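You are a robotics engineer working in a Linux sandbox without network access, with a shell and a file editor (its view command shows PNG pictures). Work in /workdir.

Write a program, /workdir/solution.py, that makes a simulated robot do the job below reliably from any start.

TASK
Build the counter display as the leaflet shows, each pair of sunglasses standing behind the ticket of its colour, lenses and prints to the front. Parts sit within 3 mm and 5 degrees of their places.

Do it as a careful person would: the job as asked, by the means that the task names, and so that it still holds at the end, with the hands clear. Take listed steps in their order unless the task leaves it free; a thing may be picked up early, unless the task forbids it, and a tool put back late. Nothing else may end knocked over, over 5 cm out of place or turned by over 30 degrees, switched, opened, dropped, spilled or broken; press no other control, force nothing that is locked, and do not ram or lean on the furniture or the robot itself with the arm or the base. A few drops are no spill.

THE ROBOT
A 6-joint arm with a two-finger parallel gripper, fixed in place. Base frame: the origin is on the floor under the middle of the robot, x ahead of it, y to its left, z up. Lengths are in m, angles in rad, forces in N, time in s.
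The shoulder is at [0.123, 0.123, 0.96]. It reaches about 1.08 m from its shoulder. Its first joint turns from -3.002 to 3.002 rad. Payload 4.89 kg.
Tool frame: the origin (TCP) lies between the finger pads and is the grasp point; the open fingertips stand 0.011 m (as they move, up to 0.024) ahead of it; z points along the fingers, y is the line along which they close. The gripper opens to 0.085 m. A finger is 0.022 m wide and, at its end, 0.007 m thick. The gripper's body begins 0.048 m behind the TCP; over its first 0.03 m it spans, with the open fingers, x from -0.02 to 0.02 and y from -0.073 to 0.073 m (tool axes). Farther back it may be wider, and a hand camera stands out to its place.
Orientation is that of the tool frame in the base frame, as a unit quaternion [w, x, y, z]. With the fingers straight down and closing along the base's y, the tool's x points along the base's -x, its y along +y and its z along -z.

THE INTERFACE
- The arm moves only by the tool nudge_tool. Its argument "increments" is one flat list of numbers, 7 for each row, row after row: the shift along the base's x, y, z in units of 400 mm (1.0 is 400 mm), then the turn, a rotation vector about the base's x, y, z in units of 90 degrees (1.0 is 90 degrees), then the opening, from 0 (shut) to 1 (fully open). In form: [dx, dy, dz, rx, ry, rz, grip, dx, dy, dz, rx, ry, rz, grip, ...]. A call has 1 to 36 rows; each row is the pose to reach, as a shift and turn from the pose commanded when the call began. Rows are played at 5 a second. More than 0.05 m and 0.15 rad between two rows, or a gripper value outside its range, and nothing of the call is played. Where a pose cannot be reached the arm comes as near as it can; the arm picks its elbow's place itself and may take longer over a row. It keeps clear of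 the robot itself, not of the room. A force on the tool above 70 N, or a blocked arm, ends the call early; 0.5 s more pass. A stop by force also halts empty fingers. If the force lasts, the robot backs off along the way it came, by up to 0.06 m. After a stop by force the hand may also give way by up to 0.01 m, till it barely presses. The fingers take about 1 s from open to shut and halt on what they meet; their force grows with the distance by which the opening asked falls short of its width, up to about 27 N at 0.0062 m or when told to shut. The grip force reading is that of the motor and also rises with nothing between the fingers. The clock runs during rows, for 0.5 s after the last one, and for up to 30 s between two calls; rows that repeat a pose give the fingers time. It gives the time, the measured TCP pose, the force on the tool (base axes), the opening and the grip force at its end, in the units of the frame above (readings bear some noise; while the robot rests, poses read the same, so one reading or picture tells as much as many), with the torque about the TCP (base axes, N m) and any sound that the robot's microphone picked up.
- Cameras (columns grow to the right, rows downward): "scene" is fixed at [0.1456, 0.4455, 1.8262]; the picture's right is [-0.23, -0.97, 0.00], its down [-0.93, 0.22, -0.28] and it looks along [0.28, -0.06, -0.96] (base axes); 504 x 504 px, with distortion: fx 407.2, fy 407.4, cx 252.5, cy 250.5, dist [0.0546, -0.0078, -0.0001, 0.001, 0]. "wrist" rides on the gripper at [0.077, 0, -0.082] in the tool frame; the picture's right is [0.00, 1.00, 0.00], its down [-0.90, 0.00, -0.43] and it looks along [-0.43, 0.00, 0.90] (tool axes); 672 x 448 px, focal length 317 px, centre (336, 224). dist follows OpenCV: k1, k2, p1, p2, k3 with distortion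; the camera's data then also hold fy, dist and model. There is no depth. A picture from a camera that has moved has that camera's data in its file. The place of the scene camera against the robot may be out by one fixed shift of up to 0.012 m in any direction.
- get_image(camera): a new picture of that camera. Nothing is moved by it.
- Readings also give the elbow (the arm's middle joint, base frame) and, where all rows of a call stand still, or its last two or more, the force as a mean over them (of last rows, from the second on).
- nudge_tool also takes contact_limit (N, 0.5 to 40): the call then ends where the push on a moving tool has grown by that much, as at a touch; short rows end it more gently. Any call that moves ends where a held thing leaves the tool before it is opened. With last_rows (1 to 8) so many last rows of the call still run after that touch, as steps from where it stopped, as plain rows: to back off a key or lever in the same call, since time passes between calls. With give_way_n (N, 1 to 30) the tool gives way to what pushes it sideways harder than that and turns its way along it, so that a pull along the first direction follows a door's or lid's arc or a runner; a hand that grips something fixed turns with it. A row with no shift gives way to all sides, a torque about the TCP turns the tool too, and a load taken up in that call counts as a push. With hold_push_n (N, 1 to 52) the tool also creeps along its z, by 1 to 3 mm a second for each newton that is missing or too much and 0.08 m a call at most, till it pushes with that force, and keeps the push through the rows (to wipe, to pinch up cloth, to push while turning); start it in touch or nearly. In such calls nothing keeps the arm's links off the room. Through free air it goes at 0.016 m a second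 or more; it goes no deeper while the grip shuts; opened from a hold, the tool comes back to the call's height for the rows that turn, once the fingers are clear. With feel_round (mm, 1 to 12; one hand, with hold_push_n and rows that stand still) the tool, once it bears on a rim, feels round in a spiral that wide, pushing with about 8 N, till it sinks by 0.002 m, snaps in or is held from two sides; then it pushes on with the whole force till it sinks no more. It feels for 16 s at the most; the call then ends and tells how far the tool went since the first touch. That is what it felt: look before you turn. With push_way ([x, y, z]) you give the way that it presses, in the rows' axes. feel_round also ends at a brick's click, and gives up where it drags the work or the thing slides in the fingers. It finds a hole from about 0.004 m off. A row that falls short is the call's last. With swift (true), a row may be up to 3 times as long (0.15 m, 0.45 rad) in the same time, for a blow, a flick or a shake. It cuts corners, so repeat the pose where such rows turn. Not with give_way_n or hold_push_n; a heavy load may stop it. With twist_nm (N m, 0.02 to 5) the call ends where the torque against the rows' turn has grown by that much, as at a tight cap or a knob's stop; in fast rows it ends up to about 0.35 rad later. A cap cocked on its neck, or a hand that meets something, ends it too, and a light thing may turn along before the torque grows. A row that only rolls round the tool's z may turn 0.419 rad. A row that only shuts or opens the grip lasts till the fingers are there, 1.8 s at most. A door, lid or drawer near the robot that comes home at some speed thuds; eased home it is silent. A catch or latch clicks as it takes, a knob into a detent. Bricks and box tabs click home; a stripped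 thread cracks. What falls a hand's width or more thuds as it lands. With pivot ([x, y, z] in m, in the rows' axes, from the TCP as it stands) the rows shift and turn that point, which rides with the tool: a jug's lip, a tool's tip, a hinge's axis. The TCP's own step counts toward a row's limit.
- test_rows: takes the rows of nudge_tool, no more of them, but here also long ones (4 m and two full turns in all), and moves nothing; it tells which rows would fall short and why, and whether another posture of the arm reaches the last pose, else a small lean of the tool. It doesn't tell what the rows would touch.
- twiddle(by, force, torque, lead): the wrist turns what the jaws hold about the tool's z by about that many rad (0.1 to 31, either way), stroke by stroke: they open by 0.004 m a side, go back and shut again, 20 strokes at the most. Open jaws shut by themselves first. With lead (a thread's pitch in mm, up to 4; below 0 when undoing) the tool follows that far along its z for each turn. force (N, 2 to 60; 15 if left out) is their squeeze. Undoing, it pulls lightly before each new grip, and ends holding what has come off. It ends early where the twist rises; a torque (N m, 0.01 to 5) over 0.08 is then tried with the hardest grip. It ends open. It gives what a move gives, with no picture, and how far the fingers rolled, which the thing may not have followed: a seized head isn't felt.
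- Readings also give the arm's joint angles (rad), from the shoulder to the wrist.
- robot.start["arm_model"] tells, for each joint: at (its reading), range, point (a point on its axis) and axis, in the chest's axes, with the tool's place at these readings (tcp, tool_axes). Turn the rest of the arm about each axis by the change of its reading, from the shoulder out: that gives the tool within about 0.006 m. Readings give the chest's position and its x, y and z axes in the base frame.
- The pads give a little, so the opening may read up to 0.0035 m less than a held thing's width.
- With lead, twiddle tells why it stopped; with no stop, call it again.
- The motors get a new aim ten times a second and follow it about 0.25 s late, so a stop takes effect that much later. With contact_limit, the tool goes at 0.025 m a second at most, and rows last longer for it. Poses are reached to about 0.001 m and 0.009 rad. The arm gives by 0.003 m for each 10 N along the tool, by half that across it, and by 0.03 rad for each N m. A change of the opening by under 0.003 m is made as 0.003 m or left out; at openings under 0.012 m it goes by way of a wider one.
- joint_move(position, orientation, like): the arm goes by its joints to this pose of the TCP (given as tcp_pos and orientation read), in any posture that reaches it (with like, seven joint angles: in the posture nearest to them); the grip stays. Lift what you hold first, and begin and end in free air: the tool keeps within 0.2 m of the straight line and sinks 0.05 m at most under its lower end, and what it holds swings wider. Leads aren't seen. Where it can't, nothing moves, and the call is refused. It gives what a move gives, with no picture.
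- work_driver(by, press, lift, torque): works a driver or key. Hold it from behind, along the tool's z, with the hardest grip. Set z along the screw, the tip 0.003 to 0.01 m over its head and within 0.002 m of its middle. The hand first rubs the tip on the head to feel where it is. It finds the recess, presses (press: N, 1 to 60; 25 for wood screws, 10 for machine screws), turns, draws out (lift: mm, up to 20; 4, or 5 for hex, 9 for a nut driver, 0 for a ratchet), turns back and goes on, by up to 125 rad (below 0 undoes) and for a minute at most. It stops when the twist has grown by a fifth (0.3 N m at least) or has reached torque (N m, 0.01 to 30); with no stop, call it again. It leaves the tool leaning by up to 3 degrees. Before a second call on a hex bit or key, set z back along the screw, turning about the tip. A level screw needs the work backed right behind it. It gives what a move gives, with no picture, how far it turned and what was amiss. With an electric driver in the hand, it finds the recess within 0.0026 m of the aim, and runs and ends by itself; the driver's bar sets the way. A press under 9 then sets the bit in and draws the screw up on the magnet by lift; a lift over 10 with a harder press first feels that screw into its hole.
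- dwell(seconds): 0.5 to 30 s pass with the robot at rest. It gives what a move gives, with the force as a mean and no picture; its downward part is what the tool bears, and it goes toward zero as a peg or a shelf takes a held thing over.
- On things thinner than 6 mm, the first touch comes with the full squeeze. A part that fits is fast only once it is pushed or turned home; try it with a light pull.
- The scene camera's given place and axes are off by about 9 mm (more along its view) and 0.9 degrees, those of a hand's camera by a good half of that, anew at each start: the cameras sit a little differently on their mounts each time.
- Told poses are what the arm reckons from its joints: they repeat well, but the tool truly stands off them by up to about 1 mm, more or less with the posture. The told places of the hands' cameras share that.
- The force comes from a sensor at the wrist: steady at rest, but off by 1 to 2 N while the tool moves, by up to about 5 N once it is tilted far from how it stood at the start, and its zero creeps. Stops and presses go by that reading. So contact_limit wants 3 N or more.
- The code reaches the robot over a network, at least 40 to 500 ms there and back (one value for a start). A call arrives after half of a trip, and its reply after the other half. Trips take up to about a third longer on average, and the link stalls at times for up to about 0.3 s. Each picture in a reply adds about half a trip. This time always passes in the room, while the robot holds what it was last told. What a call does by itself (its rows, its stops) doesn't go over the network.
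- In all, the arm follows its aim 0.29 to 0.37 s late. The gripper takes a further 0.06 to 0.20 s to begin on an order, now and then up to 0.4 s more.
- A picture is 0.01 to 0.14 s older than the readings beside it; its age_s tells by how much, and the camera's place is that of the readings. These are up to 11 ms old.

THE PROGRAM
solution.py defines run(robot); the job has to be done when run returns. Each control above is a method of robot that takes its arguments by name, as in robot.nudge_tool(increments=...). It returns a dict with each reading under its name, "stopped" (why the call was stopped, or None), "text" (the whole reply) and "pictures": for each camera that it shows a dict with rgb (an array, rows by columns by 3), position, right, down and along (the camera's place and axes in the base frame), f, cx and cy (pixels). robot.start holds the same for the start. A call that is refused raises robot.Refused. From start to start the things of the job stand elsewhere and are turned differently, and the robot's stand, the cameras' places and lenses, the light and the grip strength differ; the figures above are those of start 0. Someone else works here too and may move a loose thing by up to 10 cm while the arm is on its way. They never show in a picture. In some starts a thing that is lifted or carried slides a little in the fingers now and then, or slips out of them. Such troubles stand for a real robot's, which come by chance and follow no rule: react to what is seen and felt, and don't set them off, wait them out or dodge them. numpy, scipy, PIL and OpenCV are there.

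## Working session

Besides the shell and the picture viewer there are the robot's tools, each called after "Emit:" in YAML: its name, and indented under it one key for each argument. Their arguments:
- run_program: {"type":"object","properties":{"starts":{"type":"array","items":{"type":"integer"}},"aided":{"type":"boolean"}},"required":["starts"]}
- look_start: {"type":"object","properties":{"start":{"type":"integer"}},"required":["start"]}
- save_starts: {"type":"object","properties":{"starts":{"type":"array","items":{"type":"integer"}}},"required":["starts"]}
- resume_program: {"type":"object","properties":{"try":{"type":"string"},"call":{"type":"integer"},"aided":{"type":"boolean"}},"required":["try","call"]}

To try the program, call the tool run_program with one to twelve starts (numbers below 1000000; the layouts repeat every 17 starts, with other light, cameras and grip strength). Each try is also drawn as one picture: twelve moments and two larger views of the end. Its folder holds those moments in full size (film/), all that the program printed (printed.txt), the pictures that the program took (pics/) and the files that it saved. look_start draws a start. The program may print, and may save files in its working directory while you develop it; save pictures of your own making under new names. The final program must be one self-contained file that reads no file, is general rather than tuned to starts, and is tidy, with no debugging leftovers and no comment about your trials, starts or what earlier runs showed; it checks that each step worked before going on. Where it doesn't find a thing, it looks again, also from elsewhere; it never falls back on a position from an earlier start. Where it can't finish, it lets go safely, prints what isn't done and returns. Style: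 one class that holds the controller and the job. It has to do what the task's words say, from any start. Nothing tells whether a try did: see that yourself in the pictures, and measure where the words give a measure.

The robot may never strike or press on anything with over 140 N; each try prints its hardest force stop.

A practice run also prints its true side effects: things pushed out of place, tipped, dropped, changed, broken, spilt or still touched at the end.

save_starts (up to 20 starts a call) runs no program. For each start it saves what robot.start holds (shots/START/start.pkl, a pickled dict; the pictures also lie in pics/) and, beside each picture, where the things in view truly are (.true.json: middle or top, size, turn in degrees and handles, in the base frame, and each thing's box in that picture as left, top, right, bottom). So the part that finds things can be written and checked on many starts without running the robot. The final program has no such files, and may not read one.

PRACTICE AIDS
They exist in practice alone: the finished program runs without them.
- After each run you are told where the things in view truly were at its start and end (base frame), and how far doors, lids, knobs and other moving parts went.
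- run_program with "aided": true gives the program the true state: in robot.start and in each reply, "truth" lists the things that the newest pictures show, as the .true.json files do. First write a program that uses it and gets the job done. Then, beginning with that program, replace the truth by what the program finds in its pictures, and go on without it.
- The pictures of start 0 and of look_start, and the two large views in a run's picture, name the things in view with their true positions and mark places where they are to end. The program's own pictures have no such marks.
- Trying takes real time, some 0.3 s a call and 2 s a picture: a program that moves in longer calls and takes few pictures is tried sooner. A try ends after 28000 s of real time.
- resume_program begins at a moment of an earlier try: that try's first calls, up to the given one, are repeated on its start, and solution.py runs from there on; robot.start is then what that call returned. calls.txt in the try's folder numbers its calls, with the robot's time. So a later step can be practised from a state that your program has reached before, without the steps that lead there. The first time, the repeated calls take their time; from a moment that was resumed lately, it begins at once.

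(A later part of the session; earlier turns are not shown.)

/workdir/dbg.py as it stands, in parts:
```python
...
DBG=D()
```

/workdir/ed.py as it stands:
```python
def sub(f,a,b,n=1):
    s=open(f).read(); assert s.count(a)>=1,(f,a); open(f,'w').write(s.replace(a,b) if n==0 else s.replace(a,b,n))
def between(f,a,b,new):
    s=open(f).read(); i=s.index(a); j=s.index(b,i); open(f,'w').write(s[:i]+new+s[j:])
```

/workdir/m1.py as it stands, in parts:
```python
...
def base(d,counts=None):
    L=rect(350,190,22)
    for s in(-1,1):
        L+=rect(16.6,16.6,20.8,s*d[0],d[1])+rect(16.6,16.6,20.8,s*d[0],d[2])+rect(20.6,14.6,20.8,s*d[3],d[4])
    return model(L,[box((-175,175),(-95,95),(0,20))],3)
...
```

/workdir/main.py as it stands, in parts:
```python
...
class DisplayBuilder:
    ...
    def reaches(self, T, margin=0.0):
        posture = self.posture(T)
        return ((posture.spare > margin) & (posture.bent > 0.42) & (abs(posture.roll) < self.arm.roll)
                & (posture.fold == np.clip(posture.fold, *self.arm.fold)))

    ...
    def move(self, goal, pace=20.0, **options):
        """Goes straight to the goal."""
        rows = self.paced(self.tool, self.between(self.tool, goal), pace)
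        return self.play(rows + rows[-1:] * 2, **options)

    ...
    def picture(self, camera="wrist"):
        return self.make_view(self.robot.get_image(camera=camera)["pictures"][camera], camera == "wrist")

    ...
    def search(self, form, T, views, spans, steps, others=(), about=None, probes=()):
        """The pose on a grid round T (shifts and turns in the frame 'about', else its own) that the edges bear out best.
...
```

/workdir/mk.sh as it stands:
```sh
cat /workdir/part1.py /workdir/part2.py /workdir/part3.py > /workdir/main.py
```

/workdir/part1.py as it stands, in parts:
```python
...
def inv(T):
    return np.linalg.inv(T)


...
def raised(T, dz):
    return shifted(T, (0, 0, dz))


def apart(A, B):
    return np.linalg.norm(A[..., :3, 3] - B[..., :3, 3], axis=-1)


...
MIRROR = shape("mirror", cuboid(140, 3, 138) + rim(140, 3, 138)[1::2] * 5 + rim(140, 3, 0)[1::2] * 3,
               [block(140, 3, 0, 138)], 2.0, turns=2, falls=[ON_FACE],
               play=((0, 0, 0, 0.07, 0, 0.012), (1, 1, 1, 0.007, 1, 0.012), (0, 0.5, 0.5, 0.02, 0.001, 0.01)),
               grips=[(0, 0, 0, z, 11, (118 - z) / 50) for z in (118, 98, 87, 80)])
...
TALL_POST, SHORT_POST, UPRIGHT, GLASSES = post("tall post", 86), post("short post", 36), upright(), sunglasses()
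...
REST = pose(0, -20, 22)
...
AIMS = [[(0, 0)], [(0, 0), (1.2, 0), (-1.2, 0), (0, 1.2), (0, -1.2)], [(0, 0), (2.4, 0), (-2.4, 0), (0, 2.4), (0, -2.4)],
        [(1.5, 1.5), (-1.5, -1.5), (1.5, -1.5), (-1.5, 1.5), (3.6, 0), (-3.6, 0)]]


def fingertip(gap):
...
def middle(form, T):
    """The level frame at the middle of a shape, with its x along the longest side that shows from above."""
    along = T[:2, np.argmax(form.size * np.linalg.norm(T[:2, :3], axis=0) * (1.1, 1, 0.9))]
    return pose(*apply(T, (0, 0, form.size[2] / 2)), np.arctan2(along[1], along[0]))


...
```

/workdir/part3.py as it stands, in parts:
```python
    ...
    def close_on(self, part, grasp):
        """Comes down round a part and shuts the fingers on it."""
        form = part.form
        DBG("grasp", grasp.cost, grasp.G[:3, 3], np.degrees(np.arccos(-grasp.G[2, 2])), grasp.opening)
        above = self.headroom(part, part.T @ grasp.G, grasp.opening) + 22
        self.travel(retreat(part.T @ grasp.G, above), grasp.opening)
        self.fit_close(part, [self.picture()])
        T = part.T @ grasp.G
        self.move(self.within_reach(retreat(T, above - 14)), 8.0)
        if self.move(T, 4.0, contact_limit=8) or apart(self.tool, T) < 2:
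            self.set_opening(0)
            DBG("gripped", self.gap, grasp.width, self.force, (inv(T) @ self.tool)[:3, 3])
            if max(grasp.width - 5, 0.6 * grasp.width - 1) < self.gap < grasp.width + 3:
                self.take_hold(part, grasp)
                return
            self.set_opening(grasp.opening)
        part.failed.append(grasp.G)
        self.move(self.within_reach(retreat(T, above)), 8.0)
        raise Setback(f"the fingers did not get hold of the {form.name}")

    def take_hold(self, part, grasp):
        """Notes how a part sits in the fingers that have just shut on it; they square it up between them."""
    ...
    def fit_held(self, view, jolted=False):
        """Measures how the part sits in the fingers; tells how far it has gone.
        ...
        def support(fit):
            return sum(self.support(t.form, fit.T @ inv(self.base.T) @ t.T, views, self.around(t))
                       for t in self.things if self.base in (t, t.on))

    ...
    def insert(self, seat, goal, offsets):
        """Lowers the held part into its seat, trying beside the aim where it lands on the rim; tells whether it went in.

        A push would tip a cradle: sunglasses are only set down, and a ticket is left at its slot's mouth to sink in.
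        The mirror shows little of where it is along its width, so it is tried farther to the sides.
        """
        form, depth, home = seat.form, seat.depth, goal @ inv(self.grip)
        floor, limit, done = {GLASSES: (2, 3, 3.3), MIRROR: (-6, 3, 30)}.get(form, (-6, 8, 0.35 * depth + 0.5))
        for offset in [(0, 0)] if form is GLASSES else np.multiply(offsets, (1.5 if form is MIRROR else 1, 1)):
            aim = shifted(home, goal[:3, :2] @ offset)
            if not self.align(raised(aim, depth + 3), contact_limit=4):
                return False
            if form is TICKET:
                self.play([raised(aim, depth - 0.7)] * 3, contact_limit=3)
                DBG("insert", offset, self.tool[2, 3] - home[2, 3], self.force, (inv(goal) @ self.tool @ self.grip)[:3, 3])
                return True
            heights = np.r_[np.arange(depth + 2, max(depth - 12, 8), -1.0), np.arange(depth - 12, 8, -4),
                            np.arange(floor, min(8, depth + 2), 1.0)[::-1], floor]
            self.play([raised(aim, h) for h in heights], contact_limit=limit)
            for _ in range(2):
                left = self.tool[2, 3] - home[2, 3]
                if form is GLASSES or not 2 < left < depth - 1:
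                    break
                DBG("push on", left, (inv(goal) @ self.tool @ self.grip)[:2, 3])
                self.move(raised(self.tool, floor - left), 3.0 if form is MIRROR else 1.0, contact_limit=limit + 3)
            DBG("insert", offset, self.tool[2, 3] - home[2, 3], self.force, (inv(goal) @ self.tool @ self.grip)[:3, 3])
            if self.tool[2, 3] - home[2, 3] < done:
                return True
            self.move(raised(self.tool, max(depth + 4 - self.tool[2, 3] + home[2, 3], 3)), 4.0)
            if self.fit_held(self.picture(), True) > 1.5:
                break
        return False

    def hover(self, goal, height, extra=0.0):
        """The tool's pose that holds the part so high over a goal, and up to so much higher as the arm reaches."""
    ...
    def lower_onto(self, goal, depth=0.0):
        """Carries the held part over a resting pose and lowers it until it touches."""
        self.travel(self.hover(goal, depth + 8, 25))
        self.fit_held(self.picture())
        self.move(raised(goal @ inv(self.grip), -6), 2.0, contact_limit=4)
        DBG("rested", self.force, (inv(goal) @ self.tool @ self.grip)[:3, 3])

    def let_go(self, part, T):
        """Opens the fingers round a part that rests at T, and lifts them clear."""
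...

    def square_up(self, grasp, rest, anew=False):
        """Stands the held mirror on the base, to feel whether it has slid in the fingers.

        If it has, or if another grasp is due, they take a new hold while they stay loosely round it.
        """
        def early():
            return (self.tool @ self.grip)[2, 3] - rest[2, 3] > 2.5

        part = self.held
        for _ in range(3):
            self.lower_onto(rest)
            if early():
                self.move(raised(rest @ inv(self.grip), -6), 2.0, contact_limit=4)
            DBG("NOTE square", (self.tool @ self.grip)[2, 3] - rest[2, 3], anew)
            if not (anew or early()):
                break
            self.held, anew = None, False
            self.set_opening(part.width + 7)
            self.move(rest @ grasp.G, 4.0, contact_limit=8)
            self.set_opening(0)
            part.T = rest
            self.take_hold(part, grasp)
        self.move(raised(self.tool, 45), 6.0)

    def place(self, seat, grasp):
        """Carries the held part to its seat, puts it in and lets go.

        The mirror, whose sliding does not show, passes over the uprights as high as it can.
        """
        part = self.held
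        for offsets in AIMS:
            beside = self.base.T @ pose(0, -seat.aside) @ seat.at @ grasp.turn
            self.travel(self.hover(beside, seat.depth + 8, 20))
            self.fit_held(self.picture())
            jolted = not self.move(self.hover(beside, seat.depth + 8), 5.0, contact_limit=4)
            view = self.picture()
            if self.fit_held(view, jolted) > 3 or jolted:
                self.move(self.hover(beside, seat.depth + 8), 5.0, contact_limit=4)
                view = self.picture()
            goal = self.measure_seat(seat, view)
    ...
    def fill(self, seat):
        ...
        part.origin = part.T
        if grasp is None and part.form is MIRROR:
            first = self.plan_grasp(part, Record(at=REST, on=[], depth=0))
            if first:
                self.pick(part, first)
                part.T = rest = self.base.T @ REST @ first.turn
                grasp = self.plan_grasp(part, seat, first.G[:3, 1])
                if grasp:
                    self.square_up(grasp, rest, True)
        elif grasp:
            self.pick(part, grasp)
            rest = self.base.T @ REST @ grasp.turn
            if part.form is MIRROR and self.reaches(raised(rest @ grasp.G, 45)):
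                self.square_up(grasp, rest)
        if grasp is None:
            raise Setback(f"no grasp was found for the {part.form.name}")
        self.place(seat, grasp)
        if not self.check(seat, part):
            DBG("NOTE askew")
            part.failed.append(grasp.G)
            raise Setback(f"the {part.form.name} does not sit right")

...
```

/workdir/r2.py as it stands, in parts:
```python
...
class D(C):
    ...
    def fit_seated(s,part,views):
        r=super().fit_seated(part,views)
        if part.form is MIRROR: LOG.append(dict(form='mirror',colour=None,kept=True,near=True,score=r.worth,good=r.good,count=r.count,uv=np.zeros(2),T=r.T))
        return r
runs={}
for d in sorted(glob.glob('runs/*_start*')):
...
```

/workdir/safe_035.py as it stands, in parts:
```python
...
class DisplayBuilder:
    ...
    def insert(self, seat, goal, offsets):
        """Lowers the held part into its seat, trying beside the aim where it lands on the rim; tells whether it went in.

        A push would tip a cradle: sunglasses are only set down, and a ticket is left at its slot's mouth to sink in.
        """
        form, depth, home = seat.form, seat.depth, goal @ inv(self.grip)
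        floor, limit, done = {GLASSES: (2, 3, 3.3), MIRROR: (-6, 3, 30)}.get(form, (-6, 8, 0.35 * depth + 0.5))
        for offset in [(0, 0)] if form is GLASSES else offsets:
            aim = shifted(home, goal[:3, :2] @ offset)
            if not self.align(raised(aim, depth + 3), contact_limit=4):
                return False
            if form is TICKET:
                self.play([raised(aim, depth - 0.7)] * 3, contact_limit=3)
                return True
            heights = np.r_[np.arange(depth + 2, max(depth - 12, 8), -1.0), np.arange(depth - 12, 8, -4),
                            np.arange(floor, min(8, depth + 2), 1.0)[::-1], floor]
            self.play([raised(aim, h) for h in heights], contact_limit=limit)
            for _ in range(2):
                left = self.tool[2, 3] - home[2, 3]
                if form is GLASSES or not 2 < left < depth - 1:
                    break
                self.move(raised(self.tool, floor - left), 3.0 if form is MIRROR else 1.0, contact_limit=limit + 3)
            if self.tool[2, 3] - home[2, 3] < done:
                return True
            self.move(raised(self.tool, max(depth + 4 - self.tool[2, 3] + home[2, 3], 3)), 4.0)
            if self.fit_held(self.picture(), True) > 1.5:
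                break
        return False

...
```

View /workdir/v/a.png

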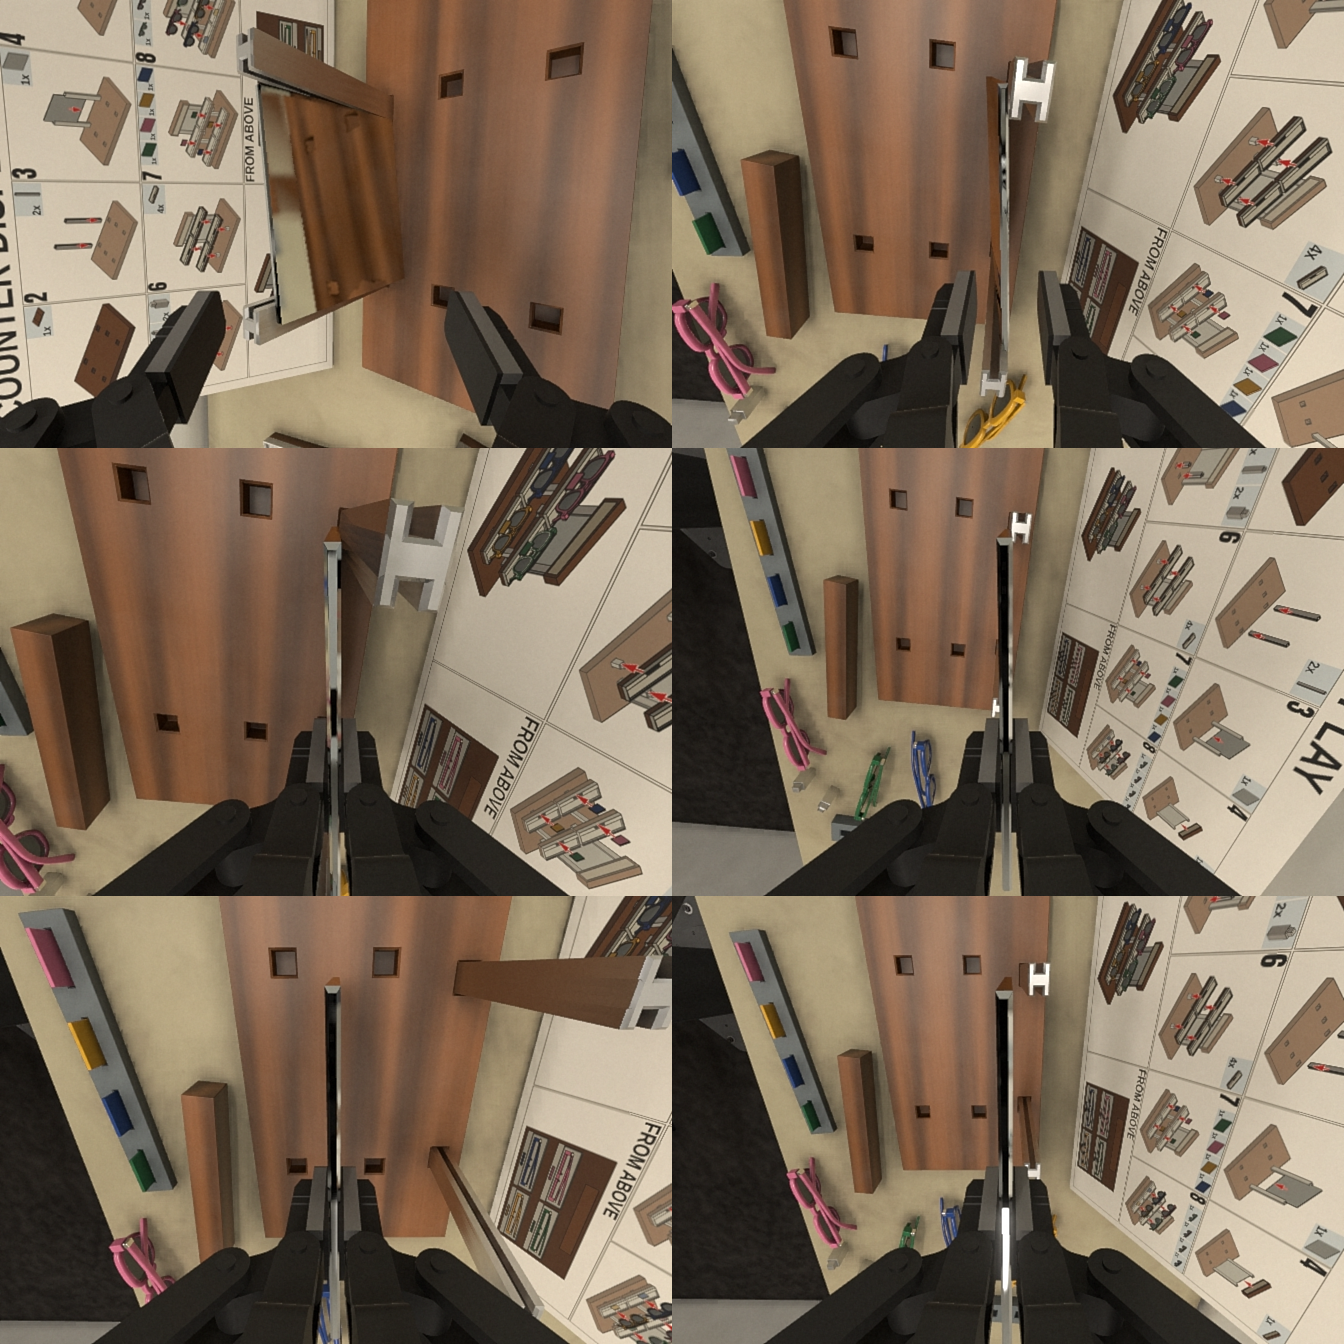

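```bash
cd /workdir && cat dbg.py | head -70; cat ms.py | head -30; cat viz.py | head -30
```

```text
import numpy as np,pickle,time,io
def forms():
    import main
    return {f.name:f for f in vars(main).values() if isinstance(f,main.Record) and hasattr(f,'P')}
def dump(obj,path):
    F={id(f):n for n,f in forms().items()}
    p=pickle.Pickler(open(path,'wb'));p.persistent_id=lambda o:F.get(id(o));p.dump(obj)
def load(path):
    F=forms();u=pickle.Unpickler(open(path,'rb'));u.persistent_load=lambda n:F[n];return u.load()
class D:
    f=None;robot=None;fits=None;echo=False
    def start(s,robot): s.f=open('dbg.txt','w');s.robot=robot;s.fits=open('fits.pkl','wb');s.t=time.time()
    def fmt(s,x):
        if isinstance(x,np.ndarray): return '['+' '.join(s.fmt(v) for v in x)+']'
        if isinstance(x,(list,tuple)): return '('+' '.join(s.fmt(v) for v in x)+')'
        if isinstance(x,(float,np.floating)): return ('%.2f'%x if abs(x)<10 else '%.1f'%x)
        return str(x)
    def __call__(s,*a):
        t='#%d '%(s.robot.n if s.robot else 0)+' '.join(s.fmt(x) for x in a)
        if s.f: s.f.write(t+'\n');s.f.flush()
        if s.echo: print(t)
    def move(s,c,goal,options):
        r=c.reading
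        snd=[l[:90] for l in r['text'].split('\n') if 'reach' in l or 'sound' in l or 'heard' in l]
        if r['stopped'] or snd: s('  move',str(r['stopped'])[:60],c.tool[:3,3]-goal[:3,3],'gap',c.gap,'F',c.force,snd)
    def view(s,c,v): v.n=s.robot.n if s.robot else 0
    def state(s,c):
        if s.f:
            dump({k:v for k,v in vars(c).items() if k not in('robot','reading')},'state%d.pkl'%s.robot.n);pickle.dump(dict(cast=c.cast),open('state.pkl','wb'))
    def fit(s,c,form,res,views,others):
        if s.fits: pickle.dump(dict(n=s.robot.n,form=form.name,T=res.T,good=res.good,count=res.count,eye=c.eye,views=[v.n for v in views],others=[(o.form.name,o.T) for o in others]),s.fits);s.fits.flush()
DBG=D()
from viz import *
for d in [d for a in sys.argv[1:] for d in sorted(glob.glob('runs/'+a+'*'))]:
    ns=[];on=False
    for l in open(d+'/dbg.txt'):
        w=l.split()
        if len(w)>2 and w[1]=='=====': on=w[2]=='mirror'
        if on and len(w)>1 and w[1]=='anchor': ns.append(int(w[0][1:]))
    if not ns: continue
    c,V,F,L=load(d,set(range(ns[0],ns[0]+32)));out=[]
    for f in F:
        if f['form']=='mirror' and f['n'] in V and f['views'][-1]==f['n'] and V[f['n']].hand[0,0,1]>-14:
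            v=V[f['n']];c.eye=f['eye'];v.hand=hand_boxes(6)[:14]
            T,s=c.search(MIRROR,f['T'],[v],(10,0,0,0,0,0),(0.4,1,1,1,1,1),(),None,[(2,0,0,0,0,0)])
            out.append('%.1f(%.2f)'%((inv(f['T'])@T)[0,3],s-c.support(MIRROR,f['T'],[v],(),None,[(2,0,0,0,0,0)])))
    print(d[5:],*out[:9],flush=True)
import sys,pickle,glob,numpy as np,cv2
import main,rec
from main import *
from dev import stack
np.set_printoptions(suppress=True,precision=2,linewidth=200)
FORMS={f.name:f for f in vars(main).values() if isinstance(f,Record) and hasattr(f,'P')}
class R: pass
def rundir(s): return s if '/' in str(s) else sorted(glob.glob('runs/*_start%s'%s))[-1]
def load(s,want=None):
    d=rundir(s);L=rec.read(d);r=R();r.start=L[0][2];c=DisplayBuilder(r);V={}
    for n,(name,kw,res) in enumerate(L[1:],1):
        if name=='get_image':
            if want is None or n in want:
                cam=kw['camera'];V[n]=c.make_view(res['pictures'][cam],cam=='wrist');V[n].n=n
        elif 'tcp_pos' in res: c.take_reading(res)
    F=[];f=open(d+'/fits.pkl','rb')
    try:
        while True: F.append(pickle.load(f))
    except EOFError: pass
    c.eye=F[-1]['eye'];c.table=740.
    try: c.cast=pickle.load(open(d+'/state.pkl','rb'))['cast']
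    except Exception: pass
    return c,V,F,L
def overlay(c,v,items,s=2,crop=None):
    im=cv2.resize(np.clip(v.rgb[...,::-1]*min(2,215/np.percentile(v.rgb,97)),0,255).astype(np.uint8),None,fx=s,fy=s,interpolation=cv2.INTER_CUBIC);U=[np.zeros((0,2))]
    for k,(m,T,others) in enumerate(items):
        uv=c.visible(v,m,T,others).uv
        U.append(uv)
        for p in uv: cv2.circle(im,tuple(np.clip(np.round(((p+.5)*s-.5)*16),-99999,99999).astype(int)),12,[(0,0,255),(0,255,0),(255,0,255),(255,255,0)][k%4],-1,cv2.LINE_AA,4)
    U=np.vstack(U)
```

```bash
cd /workdir && timeout 550 python3 ms.py 054 052 047 2>&1 | cut -c1-200
```

```text
054_start109 -7.6(0.34) -6.4(0.26) -6.4(0.14) -4.8(0.14) -6.8(0.34) -6.8(0.35) -6.8(0.36) -4.8(0.36) -4.8(0.42)
052_start103 0.8(0.31) 0.4(0.13) 0.8(0.31) 0.8(0.41) 0.8(0.30)
052_start109 -1.6(0.20) -1.6(0.22) -1.2(0.17) 0.0(0.00) 0.0(-0.03)
052_start113 3.2(-0.00) -1.2(0.04) -1.6(0.10) -1.6(0.12) -1.6(0.12)
052_start86 2.0(0.25) 2.0(0.22) 2.0(0.03) 2.0(0.01) 2.0(0.02)
052_start87 -1.6(0.16) -1.6(0.15) -2.0(0.32) -2.0(0.22) -2.0(0.24)
052_start96 -1.6(0.24) -1.6(0.25) -0.4(0.03) -0.4(0.00) -0.4(0.00)
047_start100 0.0(0.01) -0.0(-0.00) -0.0(-0.01) 0.0(-0.01)
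047_start101 -0.0(-0.03) 0.0(-0.02) -1.6(0.06) -1.6(0.07)
047_start102 -1.6(0.19) -1.6(0.31) -1.6(0.02) -1.6(0.02)
047_start103 4.0(0.38) 4.4(0.26) 4.4(0.41) 4.4(0.41)
047_start104 0.4(0.19) 0.4(0.14) -0.0(0.00) -0.0(-0.03)
047_start105 0.8(0.21) 0.4(0.03) 1.6(0.38) 3.2(0.36)
047_start106 2.0(0.14) 2.0(0.08) 2.0(0.00) 2.0(0.02)
047_start107 -1.6(0.12) -1.2(0.10) -2.0(0.26) -2.0(0.19)
047_start108 2.0(0.08) 2.0(0.13) -0.0(-0.03) 0.0(-0.03)
047_start99 2.0(0.14) 1.6(0.06) -0.0(-0.00) 0.0(0.00)
```

```bash
cd /workdir && for f in runs/04*/dbg.txt runs/052*/dbg.txt; do awk -v f=$f '/=====/{on=($3=="mirror")} on&&/push on|insert/{s=s" | "$2" "($2=="push"?$4:$5)} END{if(s~/push/||s~/insert.*insert/)print f,s}' $f; done | cut -c1-200; ls -d runs/04*/dbg.txt | wc -l; sed -n 176,192p runs/054_start109/dbg.txt | cut -c1-200
```

```text
runs/044_start91/dbg.txt  | push 3.83 | push 3.83 | insert 3.83
runs/044_start93/dbg.txt  | insert 150.8 | insert 150.3 | insert 150.4 | insert 150.5 | insert 150.6 | insert 150.7 | insert 151.0 | insert 150.4 | insert 149.8 | insert 150.7 | insert 150.2 | insert 
runs/047_start99/dbg.txt  | push 5.61 | push 5.61 | insert 5.61
26
#184   move stopped in row 3: the force on the tool changed by as much a [-0.30 0.50 105.2] gap 4.00 F [0.60 -2.20 0.30] ()
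#184 insert [-5.40 0.00] 116.8 [0.60 -2.20 0.30] [-5.13 -0.44 116.8]
#188 SETBACK the mirror did not go into its seat
#188 travel None 0 9.80 [3.08 20.8]
#191   move stopped in row 36: the force on the tool changed by as much  [0.54 -0.10 3.38] gap 4.00 F [0.50 -2.10 0.10] ()
#191 rested [0.50 -2.10 0.10] [1.06 0.11 114.7]
#193 ===== mirror None [0.00 74.0 22.0]
#194 travel None 0 6.96 [51.2 38.5]
#195   move stopped in row 13: the force on the tool passed its limit at [54.5 14.3 18.8] gap 86.1 F [2.60 -4.20 4.90] ()
#195 SETBACK the arm was stopped on its way
#195 ===== mirror None [0.00 74.0 22.0]
#196 travel None 0 8.70 [27.5 39.2]
#197   move stopped in row 4: the held thing left the tool; the commande [38.3 12.1 13.2] gap 84.8 F [0.90 -1.30 1.00] ()
#197 SETBACK the arm was stopped on its way
#197 ===== mirror None [0.00 74.0 22.0]
#198 travel None 0 20.4 [33.2 38.5]
#200 base 0.07 563 [0.15 0.14 -0.31] 0.01
```

```bash
cd /workdir && cat > e_b.py <<'E'
from ed import *
f='part3.py'
sub(f,'''        The mirror shows little of where it is along its width, so it is tried farther to the sides.
''','')
sub(f,"for offset in [(0, 0)] if form is GLASSES else np.multiply(offsets, (1.5 if form is MIRROR else 1, 1)):","for offset in [(0, 0)] if form is GLASSES else offsets:")
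sub(f,"if form is GLASSES or not 2 < left < depth - 1:","if form is GLASSES or not 2 < left < depth - (8 if form is MIRROR else 1):")
sub(f,'''        If it has, or if another grasp is due, they take a new hold while they stay loosely round it.
''','''        If it has, or if a new hold is due, they take one while they stay loosely round it.
        Its near end then shows roughly whether it is held off its middle.
''')
sub(f,'''            self.take_hold(part, grasp)
        self.move(raised(self.tool, 45), 6.0)
''','''            self.take_hold(part, grasp)
        self.move(raised(self.tool, 45), 6.0)
        views, T, probes = [self.picture()], self.tool @ self.grip, [(2, 0, 0, 0, 0, 0)]
        seen, worth = self.search(MIRROR, T, views, (14, 0, 0, 0, 0, 0), (0.4, 1, 1, 1, 1, 1), probes=probes)
        DBG("NOTE end", (inv(T) @ seen)[0, 3], worth - self.support(MIRROR, T, views, probes=probes))
        if apart(seen, T) > 2.6 and worth > self.support(MIRROR, T, views, probes=probes) + 0.1:
            self.grip = part.anchor = inv(self.tool) @ seen
''')
sub(f,"    def square_up(self, grasp, rest, anew=False):","    def square_up(self, grasp, anew, rest=None):")
sub(f,'''        part = self.held
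        for _ in range(3):
            self.lower_onto(rest)''','''        part, rest = self.held, self.base.T @ REST @ grasp.turn if rest is None else rest
        if not anew and not self.reaches(raised(rest @ grasp.G, 45)):
            return
        for _ in range(3):
            self.lower_onto(rest)''')
sub(f,'''        for offsets in AIMS:
            beside''','''        for offsets in MIRROR_AIMS if part.form is MIRROR else AIMS:
            beside''')
sub(f,'''            self.fit_held(self.picture(), True)
        else:
            part.failed''','''            self.fit_held(self.picture(), True)
            if part.form is MIRROR:
                self.square_up(grasp, True)
        else:
            part.failed''')
sub(f,"self.square_up(grasp, rest, True)","self.square_up(grasp, True, rest)")
sub(f,'''            rest = self.base.T @ REST @ grasp.turn
            if part.form is MIRROR and self.reaches(raised(rest @ grasp.G, 45)):
                self.square_up(grasp, rest)
''','''            if part.form is MIRROR:
                self.square_up(grasp, False)
''')
sub(f,'''        part = self.held
        goal = part.on.T @ part.slot if part.on else part.origin
        try:
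            self.lower_onto(goal, part.sunk if part.on else 0)
            self.let_go(part, goal)
''','''        part = self.held
        if part.form is MIRROR:
            part.on, part.slot, part.sunk = part.home
        goal = part.on.T @ part.slot if part.on else part.origin
        try:
            self.lower_onto(goal, part.sunk if part.on else 0)
            early = max((self.tool @ self.grip)[2, 3] - goal[2, 3], 0)
            part.astray = early > 5
            self.let_go(part, raised(goal, early * part.astray))
''')
f='part1.py'
sub(f,'''(3.6, 0), (-3.6, 0)]]
''','''(3.6, 0), (-3.6, 0)]]
MIRROR_AIMS = [[(x, 0)] for x in (0, 0, 2, -2, 0, 3.5, -3.5)]
''')
E
python3 e_b.py && sh mk.sh && grep -n "def square_up" -A32 part3.py
```

```text
689:    def square_up(self, grasp, anew, rest=None):
690-        """Stands the held mirror on the base, to feel whether it has slid in the fingers.
691-
692-        If it has, or if a new hold is due, they take one while they stay loosely round it.
693-        Its near end then shows roughly whether it is held off its middle.
694-        """
695-        def early():
696-            return (self.tool @ self.grip)[2, 3] - rest[2, 3] > 2.5
697-
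698-        part, rest = self.held, self.base.T @ REST @ grasp.turn if rest is None else rest
699-        if not anew and not self.reaches(raised(rest @ grasp.G, 45)):
700-            return
701-        for _ in range(3):
702-            self.lower_onto(rest)
703-            if early():
704-                self.move(raised(rest @ inv(self.grip), -6), 2.0, contact_limit=4)
705-            DBG("NOTE square", (self.tool @ self.grip)[2, 3] - rest[2, 3], anew)
706-            if not (anew or early()):
707-                break
708-            self.held, anew = None, False
709-            self.set_opening(part.width + 7)
710-            self.move(rest @ grasp.G, 4.0, contact_limit=8)
711-            self.set_opening(0)
712-            part.T = rest
713-            self.take_hold(part, grasp)
714-        self.move(raised(self.tool, 45), 6.0)
715-        views, T, probes = [self.picture()], self.tool @ self.grip, [(2, 0, 0, 0, 0, 0)]
716-        seen, worth = self.search(MIRROR, T, views, (14, 0, 0, 0, 0, 0), (0.4, 1, 1, 1, 1, 1), probes=probes)
717-        DBG("NOTE end", (inv(T) @ seen)[0, 3], worth - self.support(MIRROR, T, views, probes=probes))
718-        if apart(seen, T) > 2.6 and worth > self.support(MIRROR, T, views, probes=probes) + 0.1:
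719-            self.grip = part.anchor = inv(self.tool) @ seen
720-
721-    def place(self, seat, grasp):
```

```bash
cd /workdir && python3 - <<'E'
from ed import *
sub('part3.py',"if not anew and not self.reaches(raised(rest @ grasp.G, 45)):","if not self.reaches(raised(rest @ grasp.G, 45)):")
E
sh mk.sh; cat resume.txt
```

```text
{'state':'051_start109/state106','do':'c.seats[2].part=None','seats':[2,3]}
```

Emit:
resume_program:
  try: "048_start109"
  call: 107

```text
start 109: the program ran to its end; ended at 352 s after 65 calls; force stops 0; side effects: none; picture: runs/055_start109/film.png
truly, at the start (base frame, m): display base middle [0.565, 0.52, 0.751], turned -44.0 degrees; short post middle [0.708, 0.115, 0.763], turned -164.0 degrees; display cradle middle [0.203, 0.6, 0.751], turned -41.0 degrees; blue ticket middle [0.444, 0.348, 0.757], turned -39.0 degrees; blue sunglasses middle [0.765, 0.285, 0.764], turned 142.0 degrees; short post middle [0.655, 0.119, 0.763], turned -134.0 degrees; display cradle middle [0.258, 0.663, 0.751], turned -45.0 degrees; yellow ticket middle [0.397, 0.386, 0.757], turned -39.0 degrees; yellow sunglasses middle [0.872, 0.357, 0.764], turned -71.0 degrees; tall post middle [0.862, 0.13, 0.794], turned -50.0 degrees; display cradle middle [0.343, 0.716, 0.751], turned -52.0 degrees; pink ticket middle [0.35, 0.423, 0.757], turned -39.0 degrees; pink sunglasses middle [0.582, 0.2, 0.764], turned -33.0 degrees; tall post middle [0.9, 0.163, 0.794], turned -50.0 degrees; display cradle middle [0.437, 0.878, 0.751], turned -118.0 degrees; green ticket middle [0.491, 0.311, 0.757], turned -39.0 degrees
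truly, at the end (base frame, m): display base middle [0.565, 0.52, 0.751], turned -44.0 degrees; short post middle [0.708, 0.115, 0.763], turned -164.0 degrees; display cradle middle [0.203, 0.6, 0.751], turned -41.0 degrees; blue ticket middle [0.444, 0.348, 0.757], turned -39.0 degrees; blue sunglasses middle [0.765, 0.285, 0.764], turned 142.0 degrees; short post middle [0.655, 0.119, 0.763], turned -134.0 degrees; display cradle middle [0.258, 0.663, 0.751], turned -45.0 degrees; yellow sunglasses middle [0.872, 0.357, 0.764], turned -71.0 degrees; tall post middle [0.862, 0.13, 0.794], turned -50.0 degrees; display cradle middle [0.343, 0.716, 0.751], turned -52.0 degrees; pink sunglasses middle [0.582, 0.2, 0.764], turned -33.0 degrees; tall post middle [0.9, 0.163, 0.794], turned -50.0 degrees; display cradle middle [0.437, 0.878, 0.751], turned -118.0 degrees; green ticket middle [0.491, 0.311, 0.757], turned -39.0 degrees; green sunglasses middle [0.734, 0.203, 0.764], turned -61.0 degrees; grooved upright middle [0.562, 0.626, 0.829], turned -44.0 degrees
```

```bash
cd /workdir && grep -v -E "align|travel" runs/055_start109/dbg.txt | cut -c1-170 | head -60; cat runs/055_start109/printed.txt
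```

```text
#1 ===== mirror None [0.00 74.0 22.0]
#4 base 0.83 728 [-0.19 0.16 -0.09] -0.14
#4 placed mirror 435 (0.55 0.55 [1.66 -0.23 0.30] [0.62 -0.03 6.52]) (0.55 0.55 [1.66 -0.23 0.30] [0.62 -0.03 6.52])
#4 grasp 1.86 [0.00 0.00 131.4] 0.00 25.0
#6 pregrasp 0.76 285 [-0.00 -0.56 -0.02] [-0.26 0.00 0.12]
#9 gripped 4.00 3.00 [0.10 -1.20 0.90] [0.31 -0.42 0.16]
#10 anchor 0.90 271 [-0.15 -1.50 0.00] 0.07
#16   move stopped in row 20: the force on the tool changed by as much  [-0.46 -0.25 6.27] gap 4.00 F [0.20 -0.40 0.10] ()
#16 rested [0.20 -0.40 0.10] [-0.15 -0.50 0.27]
#16 NOTE square 0.27 False
#18 NOTE end -6.00 0.19
#22 base 0.75 433 [-0.88 0.10 1.30] 0.07
#22 carrier upright 0.61 114 [1.46 0.20 0.18] [0.13 -0.03 0.05]
#22 carrier upright 0.65 248 [0.67 -0.60 -0.05] [-0.15 0.02 0.29]
#31   move stopped in row 17: the force on the tool changed by as much  [0.70 -0.68 11.1] gap 4.00 F [0.50 -1.00 -0.10] ()
#31 push on 5.07 [-0.00 -0.66]
#32   move stopped in row 3: the force on the tool changed by as much a [-0.20 0.30 11.0] gap 4.00 F [-0.20 -1.30 0.30] ()
#32 push on 4.97 [-0.36 -0.59]
#33   move stopped in row 3: the force on the tool changed by as much a [0.00 0.20 10.9] gap 4.00 F [-0.20 -1.20 1.30] ()
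#33 insert (0 0) 4.87 [-0.20 -1.20 1.30] [-0.49 -0.44 4.92]
#38 base 0.79 692 [1.03 -0.01 -0.77] -0.06
#38 placed mirror 335 (0.79 0.59 [1.17 1.28 0.03] [0.05 0.09 0.17]) (0.79 0.59 [1.17 1.28 0.03] [0.05 0.09 0.17])
#38 ===== header None [0.00 74.0 162.0]
#42 lettering header None 87.5 21.0 False
#42 grasp 7.38 [0.00 0.00 39.0] 0.00 48.0
#44 pregrasp 0.99 226 [0.76 -0.18 -0.20] [-0.00 0.00 0.20]
#47 gripped 26.0 26.0 [-0.30 -1.60 1.60] [0.03 -0.08 0.26]
#48 anchor 0.99 139 [-0.01 0.13 0.00] 0.03
#50 held header  (0.66 0.99 [0.00 -0.01 0.08] 0.05) 
#52 held header  (0.50 0.93 [0.00 -0.02 0.05] 0.03) 
#54 held header  (0.47 0.92 [0.00 -0.04 0.00] -0.00) 
#54 base 0.84 219 [-0.21 0.09 0.41] 0.06
#54 carrier upright 0.77 242 [0.38 0.36 0.27] [0.13 0.08 -0.06]
#54 carrier upright 1.00 23 [-0.80 -0.22 -0.05] [-0.12 0.03 0.39]
#60   move stopped in row 19: the force on the tool changed by as much  [-0.02 -0.09 5.30] gap 26.0 F [-0.30 -1.60 0.70] ()
#60 insert (0 0) -0.70 [-0.30 -1.60 0.70] [0.05 -0.08 -0.70]
#65 base 0.72 585 [0.01 -0.10 -0.43] -0.03
#65 placed header 561 (0.88 0.64 [-0.32 0.16 -0.17] [0.30 0.03 -0.01]) (0.88 0.64 [-0.32 0.16 -0.17] [0.30 0.03 -0.01])
```

```bash
cd /workdir && rm -f resume.txt && for i in 1 2 3; do cp part$i.py p${i}_v14.py; done
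```

```text
(no output)
```

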